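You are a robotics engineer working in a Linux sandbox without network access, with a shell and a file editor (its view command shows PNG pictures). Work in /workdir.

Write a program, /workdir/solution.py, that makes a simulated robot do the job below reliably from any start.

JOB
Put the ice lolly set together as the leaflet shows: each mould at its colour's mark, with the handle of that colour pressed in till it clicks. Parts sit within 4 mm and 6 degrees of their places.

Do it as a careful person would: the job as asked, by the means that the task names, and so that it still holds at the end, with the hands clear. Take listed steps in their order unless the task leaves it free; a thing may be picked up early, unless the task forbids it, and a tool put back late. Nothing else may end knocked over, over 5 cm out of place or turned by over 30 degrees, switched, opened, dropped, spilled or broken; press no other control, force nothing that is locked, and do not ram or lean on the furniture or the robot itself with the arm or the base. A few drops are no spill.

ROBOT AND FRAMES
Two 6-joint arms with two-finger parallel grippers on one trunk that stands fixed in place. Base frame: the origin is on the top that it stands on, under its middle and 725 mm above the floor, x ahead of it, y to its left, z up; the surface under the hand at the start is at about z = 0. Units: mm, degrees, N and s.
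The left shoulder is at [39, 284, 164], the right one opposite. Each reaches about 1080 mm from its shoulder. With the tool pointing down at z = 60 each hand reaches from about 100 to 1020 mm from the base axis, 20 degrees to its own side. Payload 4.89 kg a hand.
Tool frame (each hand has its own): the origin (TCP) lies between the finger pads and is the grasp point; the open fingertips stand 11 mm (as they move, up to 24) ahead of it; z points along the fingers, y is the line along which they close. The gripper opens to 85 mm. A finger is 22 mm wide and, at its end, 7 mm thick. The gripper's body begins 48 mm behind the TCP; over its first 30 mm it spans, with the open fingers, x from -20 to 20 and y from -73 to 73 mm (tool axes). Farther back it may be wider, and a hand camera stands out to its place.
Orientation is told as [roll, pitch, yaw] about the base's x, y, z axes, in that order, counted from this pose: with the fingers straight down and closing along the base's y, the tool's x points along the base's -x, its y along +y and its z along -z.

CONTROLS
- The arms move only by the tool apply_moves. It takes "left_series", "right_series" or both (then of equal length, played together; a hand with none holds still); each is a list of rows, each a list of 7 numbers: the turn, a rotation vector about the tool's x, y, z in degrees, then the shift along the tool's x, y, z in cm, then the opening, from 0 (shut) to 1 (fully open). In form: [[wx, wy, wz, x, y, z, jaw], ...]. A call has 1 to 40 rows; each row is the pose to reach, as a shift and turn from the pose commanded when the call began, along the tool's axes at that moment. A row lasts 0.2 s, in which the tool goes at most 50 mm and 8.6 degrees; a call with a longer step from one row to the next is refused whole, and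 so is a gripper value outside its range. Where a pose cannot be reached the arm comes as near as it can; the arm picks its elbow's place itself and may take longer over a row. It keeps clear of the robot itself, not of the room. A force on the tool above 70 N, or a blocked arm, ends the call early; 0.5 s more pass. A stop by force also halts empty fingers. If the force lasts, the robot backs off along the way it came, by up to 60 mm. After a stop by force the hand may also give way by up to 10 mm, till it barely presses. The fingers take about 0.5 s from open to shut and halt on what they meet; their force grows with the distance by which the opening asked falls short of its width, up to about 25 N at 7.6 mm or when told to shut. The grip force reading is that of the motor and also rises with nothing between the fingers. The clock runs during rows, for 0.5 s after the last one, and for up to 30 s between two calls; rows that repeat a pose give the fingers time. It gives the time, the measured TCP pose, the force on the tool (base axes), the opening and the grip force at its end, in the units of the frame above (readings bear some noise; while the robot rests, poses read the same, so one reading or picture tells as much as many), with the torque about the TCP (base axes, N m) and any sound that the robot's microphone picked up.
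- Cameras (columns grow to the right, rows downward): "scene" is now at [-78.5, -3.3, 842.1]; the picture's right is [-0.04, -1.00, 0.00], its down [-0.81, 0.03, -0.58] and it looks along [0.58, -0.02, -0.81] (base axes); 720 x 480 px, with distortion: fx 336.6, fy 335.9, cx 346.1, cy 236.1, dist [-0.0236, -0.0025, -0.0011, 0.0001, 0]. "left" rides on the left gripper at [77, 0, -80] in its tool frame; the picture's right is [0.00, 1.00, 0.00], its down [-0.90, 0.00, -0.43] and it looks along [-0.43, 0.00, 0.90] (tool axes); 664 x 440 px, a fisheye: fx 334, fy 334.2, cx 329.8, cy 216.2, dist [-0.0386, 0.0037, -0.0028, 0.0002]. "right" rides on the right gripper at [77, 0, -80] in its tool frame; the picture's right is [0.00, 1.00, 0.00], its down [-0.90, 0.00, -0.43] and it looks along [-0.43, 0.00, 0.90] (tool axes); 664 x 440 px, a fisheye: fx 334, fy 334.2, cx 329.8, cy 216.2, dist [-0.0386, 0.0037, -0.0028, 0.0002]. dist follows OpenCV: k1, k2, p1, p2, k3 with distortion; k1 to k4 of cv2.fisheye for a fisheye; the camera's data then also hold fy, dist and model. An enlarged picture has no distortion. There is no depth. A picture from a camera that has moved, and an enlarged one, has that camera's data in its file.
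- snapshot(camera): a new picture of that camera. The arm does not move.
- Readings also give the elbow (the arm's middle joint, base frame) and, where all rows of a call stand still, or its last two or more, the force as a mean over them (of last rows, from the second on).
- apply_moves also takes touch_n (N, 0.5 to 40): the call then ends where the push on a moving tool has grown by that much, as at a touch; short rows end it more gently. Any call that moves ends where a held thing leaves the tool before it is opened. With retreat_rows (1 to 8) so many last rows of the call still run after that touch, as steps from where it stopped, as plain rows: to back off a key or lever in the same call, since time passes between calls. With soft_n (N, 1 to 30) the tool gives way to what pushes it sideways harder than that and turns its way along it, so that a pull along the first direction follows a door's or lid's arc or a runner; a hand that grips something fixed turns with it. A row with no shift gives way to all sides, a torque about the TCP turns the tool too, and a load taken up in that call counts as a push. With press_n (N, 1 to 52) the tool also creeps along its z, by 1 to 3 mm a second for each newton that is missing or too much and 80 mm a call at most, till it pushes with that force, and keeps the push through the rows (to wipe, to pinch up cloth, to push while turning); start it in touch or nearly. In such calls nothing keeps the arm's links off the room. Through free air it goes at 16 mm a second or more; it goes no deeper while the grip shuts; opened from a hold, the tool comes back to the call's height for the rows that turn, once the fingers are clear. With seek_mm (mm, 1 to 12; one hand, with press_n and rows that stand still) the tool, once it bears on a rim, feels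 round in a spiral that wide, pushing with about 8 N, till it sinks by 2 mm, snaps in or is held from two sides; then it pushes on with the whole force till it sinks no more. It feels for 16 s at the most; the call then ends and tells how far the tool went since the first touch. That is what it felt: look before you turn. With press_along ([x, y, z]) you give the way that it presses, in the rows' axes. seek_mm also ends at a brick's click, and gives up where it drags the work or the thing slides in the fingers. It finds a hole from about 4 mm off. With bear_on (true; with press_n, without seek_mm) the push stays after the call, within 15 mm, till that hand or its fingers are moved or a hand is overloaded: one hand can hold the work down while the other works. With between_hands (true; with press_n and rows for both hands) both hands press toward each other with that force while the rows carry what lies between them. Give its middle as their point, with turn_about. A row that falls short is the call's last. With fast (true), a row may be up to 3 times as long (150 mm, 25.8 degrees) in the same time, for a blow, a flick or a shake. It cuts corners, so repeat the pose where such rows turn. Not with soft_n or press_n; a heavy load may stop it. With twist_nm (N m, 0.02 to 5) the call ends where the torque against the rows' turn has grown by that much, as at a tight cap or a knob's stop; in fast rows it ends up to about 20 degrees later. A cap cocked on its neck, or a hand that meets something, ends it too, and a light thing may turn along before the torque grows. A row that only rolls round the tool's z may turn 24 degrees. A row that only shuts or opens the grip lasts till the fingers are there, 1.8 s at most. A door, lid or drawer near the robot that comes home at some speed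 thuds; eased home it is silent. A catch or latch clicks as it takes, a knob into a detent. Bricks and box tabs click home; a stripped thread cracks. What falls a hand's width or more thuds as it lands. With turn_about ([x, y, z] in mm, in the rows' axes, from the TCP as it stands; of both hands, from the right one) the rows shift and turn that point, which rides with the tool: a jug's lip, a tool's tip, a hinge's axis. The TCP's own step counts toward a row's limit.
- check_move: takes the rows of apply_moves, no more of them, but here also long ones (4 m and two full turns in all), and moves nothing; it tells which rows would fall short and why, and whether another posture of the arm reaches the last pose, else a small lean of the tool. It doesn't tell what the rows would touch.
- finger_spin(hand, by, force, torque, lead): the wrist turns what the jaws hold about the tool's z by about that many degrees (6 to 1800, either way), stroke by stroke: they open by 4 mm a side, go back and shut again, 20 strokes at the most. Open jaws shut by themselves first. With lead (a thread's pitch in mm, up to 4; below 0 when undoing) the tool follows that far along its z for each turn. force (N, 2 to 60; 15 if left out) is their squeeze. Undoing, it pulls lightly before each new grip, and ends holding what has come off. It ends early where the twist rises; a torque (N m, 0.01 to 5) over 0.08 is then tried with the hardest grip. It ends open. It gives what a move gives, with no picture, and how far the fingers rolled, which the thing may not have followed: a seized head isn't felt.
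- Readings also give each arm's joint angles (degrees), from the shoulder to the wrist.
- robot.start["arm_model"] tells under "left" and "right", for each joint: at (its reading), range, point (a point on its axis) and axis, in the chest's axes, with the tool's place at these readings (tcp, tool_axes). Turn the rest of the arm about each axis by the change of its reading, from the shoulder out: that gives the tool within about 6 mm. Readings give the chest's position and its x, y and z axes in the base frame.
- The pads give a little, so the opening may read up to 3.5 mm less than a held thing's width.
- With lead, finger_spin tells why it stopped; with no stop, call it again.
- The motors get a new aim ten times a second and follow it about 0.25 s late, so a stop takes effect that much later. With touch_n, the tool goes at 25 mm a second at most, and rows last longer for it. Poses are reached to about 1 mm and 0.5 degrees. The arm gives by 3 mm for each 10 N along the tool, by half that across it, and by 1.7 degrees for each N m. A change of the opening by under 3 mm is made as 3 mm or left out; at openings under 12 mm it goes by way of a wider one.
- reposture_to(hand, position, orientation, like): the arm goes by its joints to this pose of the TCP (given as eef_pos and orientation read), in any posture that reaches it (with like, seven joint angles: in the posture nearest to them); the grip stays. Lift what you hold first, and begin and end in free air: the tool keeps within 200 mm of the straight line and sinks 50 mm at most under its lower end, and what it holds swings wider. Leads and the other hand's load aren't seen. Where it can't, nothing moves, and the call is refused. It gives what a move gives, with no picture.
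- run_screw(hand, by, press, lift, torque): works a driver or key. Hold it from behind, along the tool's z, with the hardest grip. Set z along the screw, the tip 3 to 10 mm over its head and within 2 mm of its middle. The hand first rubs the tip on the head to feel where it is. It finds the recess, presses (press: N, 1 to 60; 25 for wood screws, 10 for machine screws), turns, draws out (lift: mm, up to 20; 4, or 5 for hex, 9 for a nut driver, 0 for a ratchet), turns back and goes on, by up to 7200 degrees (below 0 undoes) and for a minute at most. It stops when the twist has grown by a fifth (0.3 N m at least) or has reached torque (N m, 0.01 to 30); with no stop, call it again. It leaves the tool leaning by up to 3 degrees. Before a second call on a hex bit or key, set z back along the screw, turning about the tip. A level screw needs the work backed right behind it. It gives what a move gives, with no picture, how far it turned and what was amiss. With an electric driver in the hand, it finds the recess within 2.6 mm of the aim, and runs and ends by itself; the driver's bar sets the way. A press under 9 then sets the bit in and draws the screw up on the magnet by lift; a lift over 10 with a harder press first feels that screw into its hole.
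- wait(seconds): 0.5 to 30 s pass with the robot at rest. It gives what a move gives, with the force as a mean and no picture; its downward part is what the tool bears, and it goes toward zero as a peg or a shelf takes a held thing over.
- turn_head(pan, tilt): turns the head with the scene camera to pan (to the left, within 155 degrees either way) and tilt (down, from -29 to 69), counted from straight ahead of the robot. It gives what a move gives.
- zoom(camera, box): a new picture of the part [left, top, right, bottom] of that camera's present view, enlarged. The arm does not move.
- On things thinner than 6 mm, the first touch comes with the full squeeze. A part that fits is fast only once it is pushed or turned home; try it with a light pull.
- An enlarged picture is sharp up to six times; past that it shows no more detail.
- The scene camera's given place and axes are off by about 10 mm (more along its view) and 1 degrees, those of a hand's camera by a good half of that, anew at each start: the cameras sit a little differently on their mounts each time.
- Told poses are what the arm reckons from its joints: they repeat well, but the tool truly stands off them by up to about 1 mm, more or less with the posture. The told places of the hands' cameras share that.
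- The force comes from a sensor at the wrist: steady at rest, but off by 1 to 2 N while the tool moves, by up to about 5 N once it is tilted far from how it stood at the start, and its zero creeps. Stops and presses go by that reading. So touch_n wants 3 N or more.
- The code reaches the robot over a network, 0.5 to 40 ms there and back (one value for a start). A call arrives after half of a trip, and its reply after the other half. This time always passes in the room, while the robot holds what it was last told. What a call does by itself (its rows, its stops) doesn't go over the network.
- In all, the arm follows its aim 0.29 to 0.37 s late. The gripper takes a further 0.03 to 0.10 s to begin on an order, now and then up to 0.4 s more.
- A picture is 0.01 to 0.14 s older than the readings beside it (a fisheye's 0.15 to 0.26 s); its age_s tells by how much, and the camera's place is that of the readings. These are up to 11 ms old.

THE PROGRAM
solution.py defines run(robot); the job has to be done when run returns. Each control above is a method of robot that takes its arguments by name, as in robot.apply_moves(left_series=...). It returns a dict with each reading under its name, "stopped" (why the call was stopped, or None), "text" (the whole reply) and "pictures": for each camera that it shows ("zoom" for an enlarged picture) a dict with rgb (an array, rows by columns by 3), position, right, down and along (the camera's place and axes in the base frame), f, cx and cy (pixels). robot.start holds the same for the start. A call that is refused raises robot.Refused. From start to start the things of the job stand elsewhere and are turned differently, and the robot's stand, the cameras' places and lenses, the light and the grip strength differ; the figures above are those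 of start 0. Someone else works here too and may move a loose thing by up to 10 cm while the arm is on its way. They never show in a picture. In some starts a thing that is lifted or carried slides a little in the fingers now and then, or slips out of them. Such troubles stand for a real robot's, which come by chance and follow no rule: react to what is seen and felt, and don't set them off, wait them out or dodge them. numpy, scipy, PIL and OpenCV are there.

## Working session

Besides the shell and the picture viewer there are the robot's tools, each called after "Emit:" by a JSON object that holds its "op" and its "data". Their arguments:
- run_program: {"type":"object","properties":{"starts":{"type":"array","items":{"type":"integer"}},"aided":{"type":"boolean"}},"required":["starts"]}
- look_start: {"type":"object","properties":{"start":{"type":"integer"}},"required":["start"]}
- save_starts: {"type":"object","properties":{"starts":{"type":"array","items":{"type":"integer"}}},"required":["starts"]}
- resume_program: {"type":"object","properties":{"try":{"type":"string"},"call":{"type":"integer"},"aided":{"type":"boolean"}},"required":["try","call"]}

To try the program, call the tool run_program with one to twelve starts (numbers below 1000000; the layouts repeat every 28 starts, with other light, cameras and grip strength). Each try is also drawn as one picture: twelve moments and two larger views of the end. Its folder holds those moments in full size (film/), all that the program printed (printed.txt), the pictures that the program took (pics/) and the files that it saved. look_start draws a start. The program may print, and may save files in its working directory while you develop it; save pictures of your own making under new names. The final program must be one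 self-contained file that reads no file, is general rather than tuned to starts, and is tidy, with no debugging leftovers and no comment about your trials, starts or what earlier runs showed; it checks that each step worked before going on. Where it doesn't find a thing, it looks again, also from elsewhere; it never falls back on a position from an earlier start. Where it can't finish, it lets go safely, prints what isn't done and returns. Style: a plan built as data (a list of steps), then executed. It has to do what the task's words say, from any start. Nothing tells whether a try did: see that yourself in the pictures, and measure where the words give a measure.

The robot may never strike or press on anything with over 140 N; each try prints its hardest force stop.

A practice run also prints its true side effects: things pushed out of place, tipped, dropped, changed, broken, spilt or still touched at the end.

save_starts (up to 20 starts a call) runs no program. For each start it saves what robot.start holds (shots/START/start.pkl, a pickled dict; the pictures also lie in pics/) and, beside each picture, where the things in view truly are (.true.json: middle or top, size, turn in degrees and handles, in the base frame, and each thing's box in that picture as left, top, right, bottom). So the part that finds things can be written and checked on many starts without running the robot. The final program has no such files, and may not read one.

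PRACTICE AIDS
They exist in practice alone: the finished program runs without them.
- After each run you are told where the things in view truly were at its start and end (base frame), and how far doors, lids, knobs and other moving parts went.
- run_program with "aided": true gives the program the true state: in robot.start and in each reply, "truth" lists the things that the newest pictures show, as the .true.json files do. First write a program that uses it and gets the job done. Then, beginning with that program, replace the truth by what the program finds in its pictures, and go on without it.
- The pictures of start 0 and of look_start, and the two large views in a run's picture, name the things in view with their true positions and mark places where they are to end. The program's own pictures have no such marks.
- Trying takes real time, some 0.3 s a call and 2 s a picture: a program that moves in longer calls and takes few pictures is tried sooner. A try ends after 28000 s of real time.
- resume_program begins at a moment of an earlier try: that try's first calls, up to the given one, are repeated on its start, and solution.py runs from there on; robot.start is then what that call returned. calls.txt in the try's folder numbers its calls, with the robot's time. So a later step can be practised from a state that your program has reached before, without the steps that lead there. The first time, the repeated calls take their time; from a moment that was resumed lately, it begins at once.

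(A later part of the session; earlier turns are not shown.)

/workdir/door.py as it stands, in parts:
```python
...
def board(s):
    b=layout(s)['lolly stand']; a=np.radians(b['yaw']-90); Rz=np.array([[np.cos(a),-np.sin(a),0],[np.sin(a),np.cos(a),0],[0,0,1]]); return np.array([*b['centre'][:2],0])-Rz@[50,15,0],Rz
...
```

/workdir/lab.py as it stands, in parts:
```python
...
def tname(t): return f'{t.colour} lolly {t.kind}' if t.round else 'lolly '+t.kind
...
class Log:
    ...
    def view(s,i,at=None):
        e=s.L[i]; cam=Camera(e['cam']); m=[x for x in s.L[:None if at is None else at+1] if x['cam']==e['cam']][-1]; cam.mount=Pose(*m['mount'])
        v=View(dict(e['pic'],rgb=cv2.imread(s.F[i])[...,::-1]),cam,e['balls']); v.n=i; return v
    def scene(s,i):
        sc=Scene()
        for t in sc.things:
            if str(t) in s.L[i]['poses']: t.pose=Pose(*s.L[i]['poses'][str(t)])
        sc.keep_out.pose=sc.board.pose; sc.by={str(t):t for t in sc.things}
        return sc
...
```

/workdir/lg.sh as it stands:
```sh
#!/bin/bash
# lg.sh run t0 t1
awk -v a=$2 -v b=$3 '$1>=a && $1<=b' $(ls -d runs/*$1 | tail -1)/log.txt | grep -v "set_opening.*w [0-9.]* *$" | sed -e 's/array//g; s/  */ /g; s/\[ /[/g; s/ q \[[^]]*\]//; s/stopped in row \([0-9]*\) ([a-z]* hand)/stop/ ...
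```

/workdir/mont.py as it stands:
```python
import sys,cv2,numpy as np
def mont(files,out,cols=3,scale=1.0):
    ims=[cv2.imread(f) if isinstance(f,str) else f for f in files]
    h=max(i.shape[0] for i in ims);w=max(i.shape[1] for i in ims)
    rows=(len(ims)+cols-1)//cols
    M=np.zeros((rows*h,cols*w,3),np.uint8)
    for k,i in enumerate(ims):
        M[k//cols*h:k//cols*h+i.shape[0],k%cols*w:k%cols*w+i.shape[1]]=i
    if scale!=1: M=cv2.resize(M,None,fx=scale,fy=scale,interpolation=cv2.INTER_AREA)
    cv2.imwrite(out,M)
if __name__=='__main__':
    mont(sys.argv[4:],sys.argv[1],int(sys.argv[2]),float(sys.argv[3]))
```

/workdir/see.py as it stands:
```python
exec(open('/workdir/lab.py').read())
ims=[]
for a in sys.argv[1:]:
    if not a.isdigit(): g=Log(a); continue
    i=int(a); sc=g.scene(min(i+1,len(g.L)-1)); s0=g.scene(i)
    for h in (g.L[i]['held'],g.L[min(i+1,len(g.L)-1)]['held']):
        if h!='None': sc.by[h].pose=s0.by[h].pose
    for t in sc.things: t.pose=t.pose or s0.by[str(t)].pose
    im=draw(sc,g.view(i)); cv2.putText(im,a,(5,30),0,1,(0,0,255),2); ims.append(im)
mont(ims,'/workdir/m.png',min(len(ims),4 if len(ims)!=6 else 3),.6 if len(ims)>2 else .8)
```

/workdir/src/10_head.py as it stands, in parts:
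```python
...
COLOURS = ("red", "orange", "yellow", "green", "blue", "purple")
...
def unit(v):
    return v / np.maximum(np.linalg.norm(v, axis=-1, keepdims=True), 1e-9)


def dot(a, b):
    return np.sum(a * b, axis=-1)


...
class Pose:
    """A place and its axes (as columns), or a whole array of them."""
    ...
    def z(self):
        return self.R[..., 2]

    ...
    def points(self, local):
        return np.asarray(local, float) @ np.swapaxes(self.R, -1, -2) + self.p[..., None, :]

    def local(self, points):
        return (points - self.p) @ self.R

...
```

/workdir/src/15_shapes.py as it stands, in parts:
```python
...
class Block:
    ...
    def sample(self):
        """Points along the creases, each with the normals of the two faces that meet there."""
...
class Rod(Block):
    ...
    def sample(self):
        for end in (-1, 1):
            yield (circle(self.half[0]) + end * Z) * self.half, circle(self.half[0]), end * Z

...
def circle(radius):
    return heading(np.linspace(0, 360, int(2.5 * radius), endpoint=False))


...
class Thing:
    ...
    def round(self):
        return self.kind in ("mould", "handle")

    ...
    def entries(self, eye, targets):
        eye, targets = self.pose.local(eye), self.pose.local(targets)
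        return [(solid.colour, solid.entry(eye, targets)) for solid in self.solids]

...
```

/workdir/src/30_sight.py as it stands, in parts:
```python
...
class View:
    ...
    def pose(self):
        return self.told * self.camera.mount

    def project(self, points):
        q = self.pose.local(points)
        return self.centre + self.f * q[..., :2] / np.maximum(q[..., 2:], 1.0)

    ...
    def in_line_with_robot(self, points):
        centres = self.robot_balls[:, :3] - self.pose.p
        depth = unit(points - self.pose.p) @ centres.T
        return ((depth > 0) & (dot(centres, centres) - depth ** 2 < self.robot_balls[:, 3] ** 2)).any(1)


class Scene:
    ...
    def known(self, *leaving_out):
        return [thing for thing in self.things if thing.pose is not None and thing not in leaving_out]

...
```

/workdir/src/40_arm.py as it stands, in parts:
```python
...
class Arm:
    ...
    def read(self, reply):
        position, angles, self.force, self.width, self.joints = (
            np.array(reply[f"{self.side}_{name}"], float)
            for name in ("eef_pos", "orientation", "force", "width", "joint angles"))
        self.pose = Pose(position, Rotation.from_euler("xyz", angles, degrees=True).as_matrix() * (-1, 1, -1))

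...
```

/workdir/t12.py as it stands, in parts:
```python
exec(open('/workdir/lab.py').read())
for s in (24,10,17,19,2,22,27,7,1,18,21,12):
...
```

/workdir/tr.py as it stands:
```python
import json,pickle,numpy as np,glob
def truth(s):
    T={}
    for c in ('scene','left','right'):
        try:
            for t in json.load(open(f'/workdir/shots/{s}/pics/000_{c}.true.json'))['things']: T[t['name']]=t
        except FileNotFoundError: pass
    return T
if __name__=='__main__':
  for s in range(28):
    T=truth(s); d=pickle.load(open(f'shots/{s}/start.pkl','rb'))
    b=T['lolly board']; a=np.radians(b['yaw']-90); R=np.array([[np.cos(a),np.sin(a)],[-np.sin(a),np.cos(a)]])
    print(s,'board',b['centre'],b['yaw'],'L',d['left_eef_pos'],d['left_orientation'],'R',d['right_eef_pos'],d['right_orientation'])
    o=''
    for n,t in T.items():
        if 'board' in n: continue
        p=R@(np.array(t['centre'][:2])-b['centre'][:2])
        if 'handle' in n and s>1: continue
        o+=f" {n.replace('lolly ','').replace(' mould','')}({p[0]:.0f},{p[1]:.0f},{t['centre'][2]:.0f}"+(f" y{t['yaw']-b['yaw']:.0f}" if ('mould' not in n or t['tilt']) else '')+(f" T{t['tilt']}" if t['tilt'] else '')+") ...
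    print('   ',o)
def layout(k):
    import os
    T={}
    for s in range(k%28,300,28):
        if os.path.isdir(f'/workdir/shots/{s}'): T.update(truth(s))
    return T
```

```bash
cd /workdir && ./lg.sh 020_start23 450 540 190 | grep -v -E "travel|drive_home"; echo; ./lg.sh 020_start3 510 540 190 | grep -v -E "drive_home"; ./lg.sh 020_start3 580 690 150 | grep '#'; python see.py 020_start3 54 55 56 63 64 65; cp m.png m1.png; python see.py 020_start23 50 51 52 54 56 57
```

```text
 450 == choose red handle right 0>0 cost 11 [549.6 -262.7 86. ]
 454 # follow_part [49] True 0.94 red handle: err [-0.8 0.4 0.1] tilt 0.4/0
 454 # comes_to_rest [49] True 0.96 red handle: err [-0.7 0.3 0. ] tilt 0.0/0
 459 r lower [449.3 85.3 102. ] d [0.3 0.2 0.1] tilt 0 F [0. -0.5 0.5] w 38.1 {'touch_n': 6} 
 464 r pick_up [449.6 85.5 202.2] d [-0.2 0.3 0.2] tilt 0 F [0.3 -0.3 -0.7] w 16.8 
 468 # check_grasp [50] True 0.73 red handle: err [-0.7 -0.9 -0.7] tilt 1.6/1
 468 grasp red handle true slide [-0.3 0.9 -2.2] 1 seen [0. 0. 0.] 0.0
 468 # seat [50] True 0.44 red mould: err [-0.8 1.7 0. ] tilt 0.0/180
 475 r lower [550.2 -262.3 122.2] d [0.6 0.2 50. ] tilt 0 F [0.2 0.3 1.2] w 17.2 {'touch_n': 8.0} ['stop: touch; the commanded pose now l']
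 478 r seat [550.8 -262.1 224.2] d [-0.1 -1. 0.2] tilt 0 F [0.1 0.4 -0.6] w 17.2 
 480 # check_grasp [51] True 0.71 red handle: err [-0.4 -1.1 -0.2] tilt 1.5/1
 480 GRASP red handle true slide [-0.3 0.6 -2. ] 1 seen [-1.2 0. -1.8] 1.9
 480 # seat [51] True 0.49 red mould: err [-0.4 1.5 0. ] tilt 0.0/180
 487 r lower [550.6 -262.6 120.5] d [0.9 -0. 51.7] tilt 2 F [0.6 -0.1 1.3] w 17.2 {'touch_n': 8.0} ['stop: touch; the commanded pose now l']
 489 r seat [551.5 -262.6 222.5] d [-1.1 0. -0.1] tilt 2 F [-0.3 0.1 -0.5] w 17.2 
 491 # check_grasp [52] True 0.95 red handle: err [-0.5 -0.3 -0.6] tilt 0.5/2
 491 grasp red handle true slide [0.5 0.6 -0.1] 2 seen [0. 0. 0.] 0.0
 491 # seat [52] True 0.49 red mould: err [-0.9 1.8 0. ] tilt 0.0/180
 499 r lower [550.1 -262.3 120.5] d [0.5 0.1 51.8] tilt 2 F [0.4 -0.2 0.9] w 17.2 {'touch_n': 8.0} ['stop: touch; the commanded pose now l']
 501 r seat [550.6 -262.2 222.5] d [-0.2 0.6 -0.2] tilt 2 F [-0.3 -0.2 -0.3] w 17.2 
 501 !! TROUBLE the red handle does not go in
 508 r lower [430.1 -89.8 80.5] d [0.5 -0.5 9.6] tilt 2 F [0.3 -0.2 0.1] w 17.2 {'touch_n': 5} ['stop: touch; the commanded pose now ']
 514 r release [430.6 -90.3 190. ] d [-0.2 0.2 0.5] tilt 2 F [-0.1 -0.4 -0.7] w 29.6 
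 514 !! MOVED red lolly handle [551.0, -262.0, 186.0] [432.0, -144.0, 34.0] 111
 515 !! lose catch_up red handle: err [-1.6 54. 19.6] tilt 0.6/111
 517 # identify [55, 54] False red handle: None true ([432.0, -144.0, 34.0], 111)
 521 # find_part [55, 54] True 0.96 red handle: err [-0.7 -1.1 -2.7] tilt 112.4/111
 526 # follow_part [57] True 0.95 red handle: err [0.1 -1.1 -3.4] tilt 111.5/111
 538 !! TROUBLE no hand can get at the red handle

 511 # follow_part [54] True 0.94 green handle: err [0.1 0.4 -1.4] tilt 1.2/0
 511 # comes_to_rest [54] True 0.90 green handle: err [0.3 0.2 0. ] tilt 0.0/0
 513 l travel [610.3 185.2 152. ] d [0.3 -0.2 -0.3] tilt 0 F [0.1 -0.1 0.4] w 38.0 
 515 l lower [610.3 185.2 102. ] d [0.3 0.5 0.4] tilt 0 F [0. 0.3 0.5] w 38.0 {'touch_n': 6} 
 520 l pick_up [610.6 185.7 202.6] d [-0.4 -0.1 0.1] tilt 0 F [0.1 0. -0.8] w 17.2 
 523 l travel [563.5 13.8 224. ] d [-0.5 -1.2 -0.3] tilt 0 F [0.1 0.9 -0.5] w 17.2 
 524 !! MOVED green lolly handle [610.0, 185.0, 64.0] [556.0, 16.0, 170.0] 12
 524 # check_grasp [55] False 0.07 green handle: err [6.9 -3.7 15.1] tilt 0.4/12
 524 GRASP green handle true slide [0.3 7.9 15.1] 12 seen [0. 0. 0.] 0.0
 524 # seat [55] True 0.95 green mould: err [-0.1 -0.2 -0. ] tilt 0.0/0
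 525 l travel [551.2 -7.7 219.6] d [0.4 1. -0.9] tilt 0 F [-0.2 0.5 -0.6] w 17.2 
 533 l lower [551.2 -7.7 122.6] d [0.5 -0.8 65. ] tilt 0 F [-0.1 0. 1.2] w 17.2 {'touch_n': 8.0} ['stop: touch; the commanded pose now li']
 536 l seat [551.7 -8.5 224.6] d [-0.5 0.8 0. ] tilt 0 F [0. 0.1 -0.6] w 17.2 
 537 l travel [563.6 14. 224.6] d [-0. -0.2 0.1] tilt 0 F [-0.1 0.1 -0.2] w 17.2 
 538 # check_grasp [56] False 0.09 green handle: err [8.3 -3.8 14.1] tilt 0.1/15
 538 GRASP green handle true slide [0.8 9.1 14.1] 15 seen [0. 0. 0.] 0.0
 538 # seat [56] True 0.94 green mould: err [0.4 0.1 -0. ] tilt 0.0/0
 540 l travel [550.7 -7.4 219.6] d [-0.1 -0. 0. ] tilt 0 F [-0.4 0.8 -0.2] w 17.2 
 580 # follow_part [60] False 0.02 green handle: err [-31.2 19.5 34. ] tilt 0.4/111
 584 # identify [63, 62] False green handle: None true ([461.0, -9.0, 34.0], 111)
 587 # find_part [63, 62] True 0.91 green handle: err [1.6 0.2 -3.8] tilt 110.9/111
 593 # follow_part [65] True 1.00 blue handle: err [0.5 0.6 -1.5] tilt 0.3/0
 593 # comes_to_rest [65] True 0.98 blue handle: err [0.5 -0. 0. ] tilt 0.0/0
 605 # check_grasp [66] True 0.81 blue handle: err [0.7 -0.3 -0.4] tilt 0.3/1
 606 # seat [66] True 0.97 blue mould: err [0.9 0.2 -0. ] tilt 0.0/0
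 629 # seat [67] True 1.00 blue handle: err [-0. 0.4 -0. ] tilt 0.0/0
 633 # follow_part [69] True 0.98 purple handle: err [0.5 0.4 0.3] tilt 0.2/0
 633 # comes_to_rest [69] True 0.98 purple handle: err [0.5 0.6 0. ] tilt 0.0/0
 645 # check_grasp [70] True 0.84 purple handle: err [0. -0.1 -1.4] tilt 0.3/1
 645 # seat [70] True 0.97 purple mould: err [0.5 -0.3 -0. ] tilt 0.0/0
 669 # seat [71] True 0.95 purple handle: err [0.4 0.3 -0. ] tilt 0.0/0
 673 # follow_part [73] True 0.91 green handle: err [0.8 0.2 -2.3] tilt 110.0/111
```

View /workdir/m1.png

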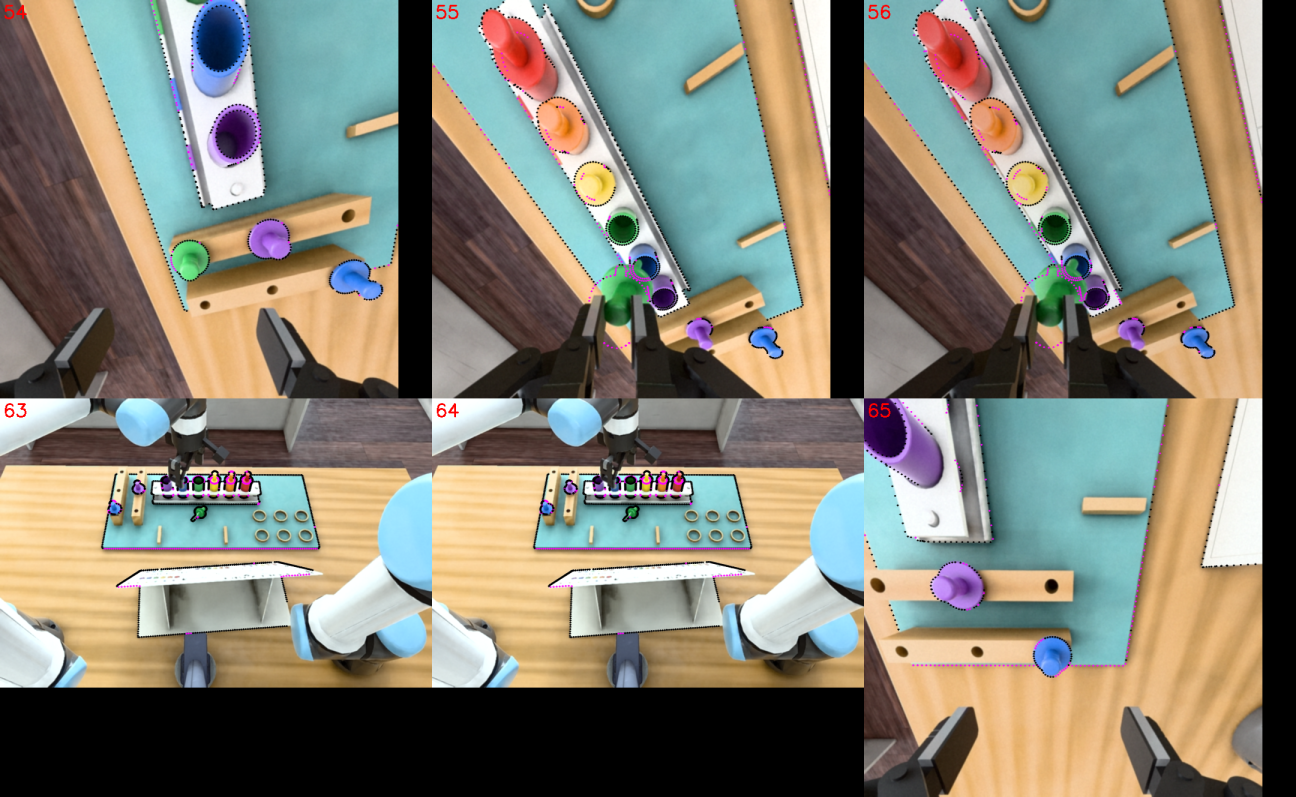

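```bash
cd /workdir && ./lg.sh 020_start23 20 260 190 | grep -E "red|mouth"; grep -h mouth runs/0{16,17,18,19,20}*/log.txt | grep -v "/0$" | sed 's/  */ /g' | cut -c1-90
```

```text
 39 # find_part [0, 1, 2, 3, 4] True 0.88 red mould: err [0.5 -1.4 -1.3] tilt 89.4/90
 39 # comes_to_rest [0, 1, 2, 3, 4] True 0.90 red mould: err [0.2 -0.1 0.4] tilt 90.0/90
 49 # find_part [0, 1, 2, 3, 4] True 0.96 red handle: err [-0.7 0.6 -0.1] tilt 0.6/0
 50 # comes_to_rest [0, 1, 2, 3, 4] True 0.95 red handle: err [-0.5 0.7 0. ] tilt 0.0/0
 129 # follow_part [12] True 0.95 red mould: err [-0. -0.7 -0. ] tilt 90.2/90
 129 # comes_to_rest [12] True 0.95 red mould: err [0. -0.3 0.4] tilt 90.0/90
 129 # mouth 0.02 red mould: err [0. -0.3 0.4] tilt 90.0/90
 132 # mouth 0.03 red mould: err [0. -0.3 0.4] tilt 90.0/90
 175 == choose red mould right 30>60 cost 29 [550. -263.3 58. ]
 203 # follow_part [20] True 0.99 red mould: err [-0.2 0. 0.7] tilt 93.6/90
 211 # comes_to_rest [20, 21, 22] True 0.85 red mould: err [-0.4 0.5 0.4] tilt 90.0/90
 211 # mouth 0.00 red mould: err [-0.4 0.5 0.4] tilt 90.0/90
 218 # mouth 0.01 red mould: err [-0.4 0.5 0.4] tilt 90.0/90
 237 # check_grasp [25] True 0.87 red mould: err [-0.2 0.2 -1.9] tilt 1.4/180
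 237 grasp red mould true slide [-0.5 -0.1 0.9] 180 seen [0. 0. 0.] 0.0
 255 # seat [26] True 0.62 red mould: err [-1.4 1.3 0. ] tilt 0.0/180
 167 # mouth 0.07 red mould: err [-0.2 -1. 0.1] tilt 88.4/90
 129 # mouth 0.03 red mould: err [-0.4 -0.7 0.4] tilt 90.0/90
 134 # mouth 0.04 red mould: err [-0.4 -0.7 0.4] tilt 90.0/90
 160 # mouth 0.04 red mould: err [-0.3 -0.5 0.4] tilt 90.0/90
 168 # mouth 0.02 red mould: err [-0.3 -0.5 0.4] tilt 90.0/90
 202 # mouth 0.10 red mould: err [ 0.1 -0.6 0.4] tilt 90.0/90
 220 # mouth 0.00 red mould: err [ 0.2 -0.5 0.4] tilt 90.0/90
 226 # mouth 0.12 red mould: err [ 0.2 -0.5 0.4] tilt 90.0/90
 134 # mouth 0.04 red mould: err [ 0.7 -0.2 0.4] tilt 90.0/90
 143 # mouth 0.12 red mould: err [ 0.7 -0.2 0.4] tilt 90.0/90
 229 # mouth 0.00 red mould: err [ 0.6 -0.3 0.4] tilt 90.0/90
 248 # mouth 0.20 red mould: err [ 0.6 -0.3 0.4] tilt 90.0/90
 118 # mouth 0.02 red mould: err [-0.6 -0.4 -0.6] tilt 90.0/90
 121 # mouth 0.00 red mould: err [-0.6 -0.4 -0.6] tilt 90.0/90
 447 # mouth 0.05 red mould: err [-0.3 -1.2 -0.6] tilt 90.0/90
 451 # mouth 0.07 red mould: err [-0.3 -1.2 -0.6] tilt 90.0/90
 127 # mouth 0.05 red mould: err [ 0. 0.2 -0.6] tilt 90.0/90
 197 # mouth 0.00 red mould: err [-0.2 0.1 -0.6] tilt 90.0/90
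 206 # mouth 0.21 red mould: err [-0.2 0.1 -0.6] tilt 90.0/90
 148 # mouth 0.04 red mould: err [ 0.5 -0.1 0.4] tilt 90.0/90
 156 # mouth 0.07 red mould: err [ 0.5 -0.1 0.4] tilt 90.0/90
 231 # mouth 0.00 red mould: err [ 0.4 -0.1 0.4] tilt 90.0/90
 242 # mouth 0.12 red mould: err [ 0.4 -0.1 0.4] tilt 90.0/90
 129 # mouth 0.01 red mould: err [-0.4 -0.4 -0.6] tilt 90.0/90
 132 # mouth 0.01 red mould: err [-0.4 -0.4 -0.6] tilt 90.0/90
 211 # mouth 0.14 red mould: err [-0.3 -0.7 -0.6] tilt 90.0/90
 232 # mouth 0.01 orange mould: err [ 0.3 -0.6 -0.6] tilt 90.0/90
 241 # mouth 0.15 orange mould: err [ 0.3 -0.6 -0.6] tilt 90.0/90
 253 # mouth 0.00 orange mould: err [-0. -0.1 -0.6] tilt 90.0/90
 260 # mouth 0.14 orange mould: err [-0. -0.1 -0.6] tilt 90.0/90
 213 # mouth 0.00 orange mould: err [-0.1 -0.3 -0.6] tilt 90.0/90
 222 # mouth 0.01 orange mould: err [-0.1 -0.3 -0.6] tilt 90.0/90
 247 # mouth 0.09 orange mould: err [-0.1 0. -0.6] tilt 90.0/90
 286 # mouth 0.10 orange mould: err [-0.3 -0.2 -0.6] tilt 90.0/90
 301 # mouth 0.10 orange mould: err [-0.4 -0. -0.6] tilt 90.0/90
 200 # mouth 0.00 orange mould: err [ 0.7 -0.2 0.4] tilt 90.0/90
 208 # mouth 0.14 orange mould: err [ 0.7 -0.2 0.4] tilt 90.0/90
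 285 # mouth 0.00 orange mould: err [ 0.4 -0.1 0.4] tilt 90.0/90
 297 # mouth 0.22 orange mould: err [ 0.4 -0.1 0.4] tilt 90.0/90
 129 # mouth 0.02 red mould: err [ 0. -0.3 0.4] tilt 90.0/90
 132 # mouth 0.03 red mould: err [ 0. -0.3 0.4] tilt 90.0/90
 211 # mouth 0.00 red mould: err [-0.4 0.5 0.4] tilt 90.0/90
 218 # mouth 0.01 red mould: err [-0.4 0.5 0.4] tilt 90.0/90
```

```bash
cd /workdir && cat > t15.py <<'EOF'
exec(open('/workdir/lab.py').read())
ims=[]
for n in sys.argv[1:]:
    g=Log(n)
    for c in COLOURS[:2]:
        ks=[i for i,e in enumerate(g.L) if c+' mould' in e['poses'] and abs(e['poses'][c+' mould'][1][2,2])<.2 and e['held']!=c+' mould']
        if not ks: continue
        P0=Pose(*g.L[ks[0]]['poses'][c+' mould']); ks=[k for k in ks if np.linalg.norm(g.L[k]['poses'][c+' mould'][0]-P0.p)<20]
        sc=g.scene(ks[-1]); t=sc.moulds[c]
        for i in range(ks[-1]+1):
            v=g.view(i); px=v.project(t.pose.p); f=dot(t.pose.z,unit(v.pose.p-t.pose.p)); d=np.linalg.norm(v.pose.p-t.pose.p)
            if (px>0).all() and (px<v.rgb.shape[1::-1]).all() and abs(f)>.2 and (v.camera.name!='scene' or i==ks[0]+2):
                r=55*v.f/v.pose.local(t.pose.p)[2]; z=80/r
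                im=cv2.warpAffine((v.rgb[...,::-1]*255).astype(np.uint8),np.array([[z,0,80-z*px[0]],[0,z,80-z*px[1]]]),(160,160))
                e=np.sign(f); rings=t.pose.points(circle(12)*np.array([9,15.5])[:,None,None]+36*e*Z); b,rim=np.median(v.sample(v.rgb,rings).sum(-1),1)
                cv2.putText(im,f'{n[-2:]}/{i} {f:.2f} {d:.0f}',(2,12),0,.4,(0,0,0),1); cv2.putText(im,f'{b/rim:.2f}',(2,155),0,.5,(255,0,0),1); ims.append(im)
ims+=[0*ims[0]]*(-len(ims)%9)
cv2.imwrite('m.png',np.vstack([np.hstack(ims[k:k+9]) for k in range(0,len(ims),9)]))
EOF
python t15.py 020_start23 020_start17 019_start15 019_start14 020_start22
```

```text
(no output)
```

View /workdir/m.png

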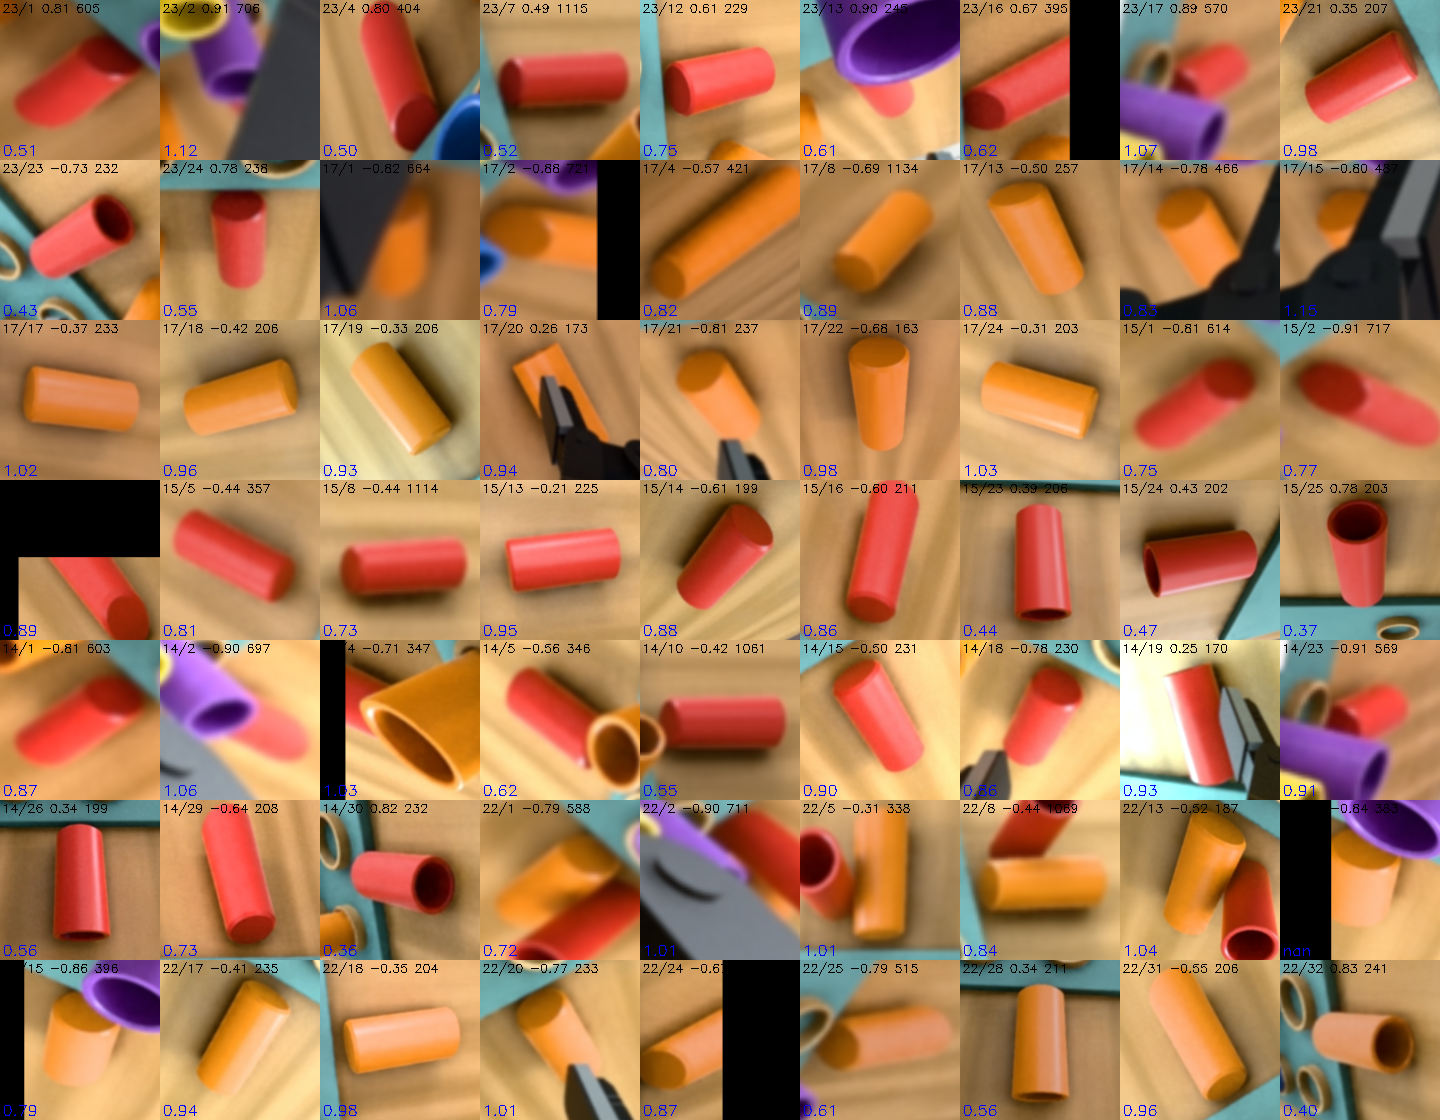

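```bash
cd /workdir && cat > t16.py <<'EOF'
exec(open('/workdir/lab.py').read())
rows=[]
def meas(sc,v,t,lab,tag):
    for e in (-1,1):
        rings=t.pose.points(circle(12)*np.array([4,8,11,14.5,15.3,16.1])[:,None,None]+36*e*Z)
        f=e*dot(t.pose.z,unit(v.pose.p-rings.mean((0,1))))
        if f<.3: continue
        s=v.sample(v.rgb,rings)
        if not np.isfinite(s).all(): continue
        hidden=[en<1 for o in sc.known(t) for _,en in o.entries(v.pose.p,rings[2])]
        if np.any(hidden+[v.in_line_with_robot(rings[2])]): continue
        rows.append((tag,lab*e>0,f,v.f/v.pose.local(t.pose.p)[2],s,abs(t.pose.z[2])>.5))
for d in sorted(glob.glob('runs/01[6-9]*')+glob.glob('runs/020*')):
    n=d[5:]; g=Log(n); V={}
    for c in COLOURS[:2]:
        ks=[i for i,e in enumerate(g.L) if c+' mould' in e['poses'] and abs(e['poses'][c+' mould'][1][2,2])<.2 and e['held']!=c+' mould']
        if not ks: continue
        P0=Pose(*g.L[ks[0]]['poses'][c+' mould']); ks=[k for k in ks if np.linalg.norm(g.L[k]['poses'][c+' mould'][0]-P0.p)<20]
        sc=g.scene(ks[-1]); t=sc.moulds[c]; lab=-np.sign(dot(t.pose.z,sc.board.pose.R[:,1])); print(n,lab)
        for i in range(ks[0],ks[-1]+1): meas(sc,g.view(i),t,lab,f'{n}/{i}')
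    for i,e in enumerate(g.L):
        if e['tag'] in('pick_up','seat') and 'mould' in (e['cur'] or '') and i+1<len(g.L):
            sc=g.scene(i+1); t=sc.by[e['cur']]
            if e['tag']=='pick_up': sc=g.scene(i); t=sc.by[e['cur']]
            if t.pose and t.pose.z[2]>.9: meas(sc,g.view(i),t,1 if e['truth'][tname(t)]['tilt']<90 else -1,f'{n}/{i}{t.colour}')
    if n=='020_start23':
        for i in range(27,53): sc=g.scene(i); meas(sc,g.view(i),sc.moulds['red'],-1,f'{n}/{i}')
pickle.dump(rows,open('mouth.pkl','wb'))
EOF
python t16.py | tr '\n' ' '; cat > t17.py <<'EOF'
import pickle,numpy as np
np.set_printoptions(precision=2,suppress=True,linewidth=200)
R=[r for r in pickle.load(open('mouth.pkl','rb')) if r[3]*r[2]>.5]
P=np.percentile
M={'old':lambda s:np.median(s[1].sum(-1))/np.median(s[4].sum(-1)),
'sum q25':lambda s:P(s[:3].sum(-1),25)/P(s[3:].sum(-1).max(0),25),
'max q25':lambda s:P(s[:3].max(-1),25)/P(s[3:].max(-1).max(0),25),
'max q15/30':lambda s:P(s[:3].max(-1),15)/P(s[4].max(-1),30),
'max q20/50':lambda s:P(s[:3].max(-1),20)/P(s[4].max(-1),50),
'max q20/20':lambda s:P(s[:3].max(-1),20)/P(s[4].max(-1),20),
'max q10/10':lambda s:P(s[:3].max(-1),10)/P(s[3:].max(-1).max(0),10)}
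print()
for k,m in M.items():
    print(k)
    for up in (0,1):
        o=np.sort([m(r[4]) for r in R if r[1] and r[5]==up]); c=np.sort([m(r[4]) for r in R if not r[1] and r[5]==up])
        print('  ',up,len(o),np.median(o).round(2),o[-6:],'|',c[:6],np.median(c).round(2),len(c))
EOF
python t17.py
```

```text
017_start1 1.0 017_start8 -1.0 018_start1 1.0 018_start14 1.0 018_start15 1.0 018_start9 1.0 019_start14 1.0 019_start15 1.0 019_start26 1.0 020_start17 1.0 020_start22 1.0 020_start23 -1.0 
old
   0 10 0.39 [0.39 0.39 0.42 0.46 0.48 0.72] | [0.56 0.65 0.75 0.77 0.78 0.78] 0.89 44
   1 224 0.23 [0.36 0.37 0.38 0.41 0.41 0.42] | [0.93 0.99 0.99 1.01 1.01 1.03] 1.01 8
sum q25
   0 10 0.29 [0.29 0.29 0.34 0.35 0.38 0.63] | [0.6  0.63 0.72 0.85 0.88 0.91] 1.02 44
   1 224 0.17 [0.29 0.3  0.32 0.32 0.33 0.37] | [0.96 0.99 0.99 1.02 1.07 1.1 ] 1.05 8
max q25
   0 10 0.4 [0.38 0.41 0.42 0.43 0.46 0.67] | [0.87 0.93 1.06 1.07 1.09 1.09] 1.14 44
   1 224 0.25 [0.39 0.41 0.42 0.43 0.44 0.45] | [1.   1.01 1.03 1.05 1.05 1.06] 1.05 8
max q15/30
   0 10 0.4 [0.4  0.41 0.41 0.43 0.45 0.69] | [0.75 0.76 0.98 0.98 1.   1.  ] 1.08 44
   1 224 0.25 [0.37 0.44 0.44 0.45 0.48 0.51] | [1.04 1.04 1.07 1.07 1.1  1.13] 1.09 8
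max q20/50
   0 10 0.39 [0.38 0.4  0.4  0.43 0.44 0.66] | [0.69 0.71 0.73 0.8  0.82 0.83] 0.91 44
   1 224 0.25 [0.38 0.39 0.41 0.41 0.44 0.44] | [1.   1.02 1.03 1.03 1.06 1.08] 1.05 8
max q20/20
   0 10 0.42 [0.41 0.43 0.44 0.46 0.47 0.76] | [0.98 1.   1.1  1.12 1.14 1.14] 1.22 44
   1 224 0.27 [0.57 0.61 0.61 0.62 0.66 0.77] | [1.05 1.08 1.1  1.1  1.12 1.17] 1.11 8
max q10/10
   0 10 0.36 [0.36 0.37 0.39 0.41 0.45 0.63] | [0.84 0.91 1.11 1.12 1.12 1.13] 1.18 44
   1 224 0.23 [0.39 0.41 0.45 0.46 0.57 0.61] | [1.02 1.03 1.06 1.06 1.08 1.1 ] 1.07 8
```

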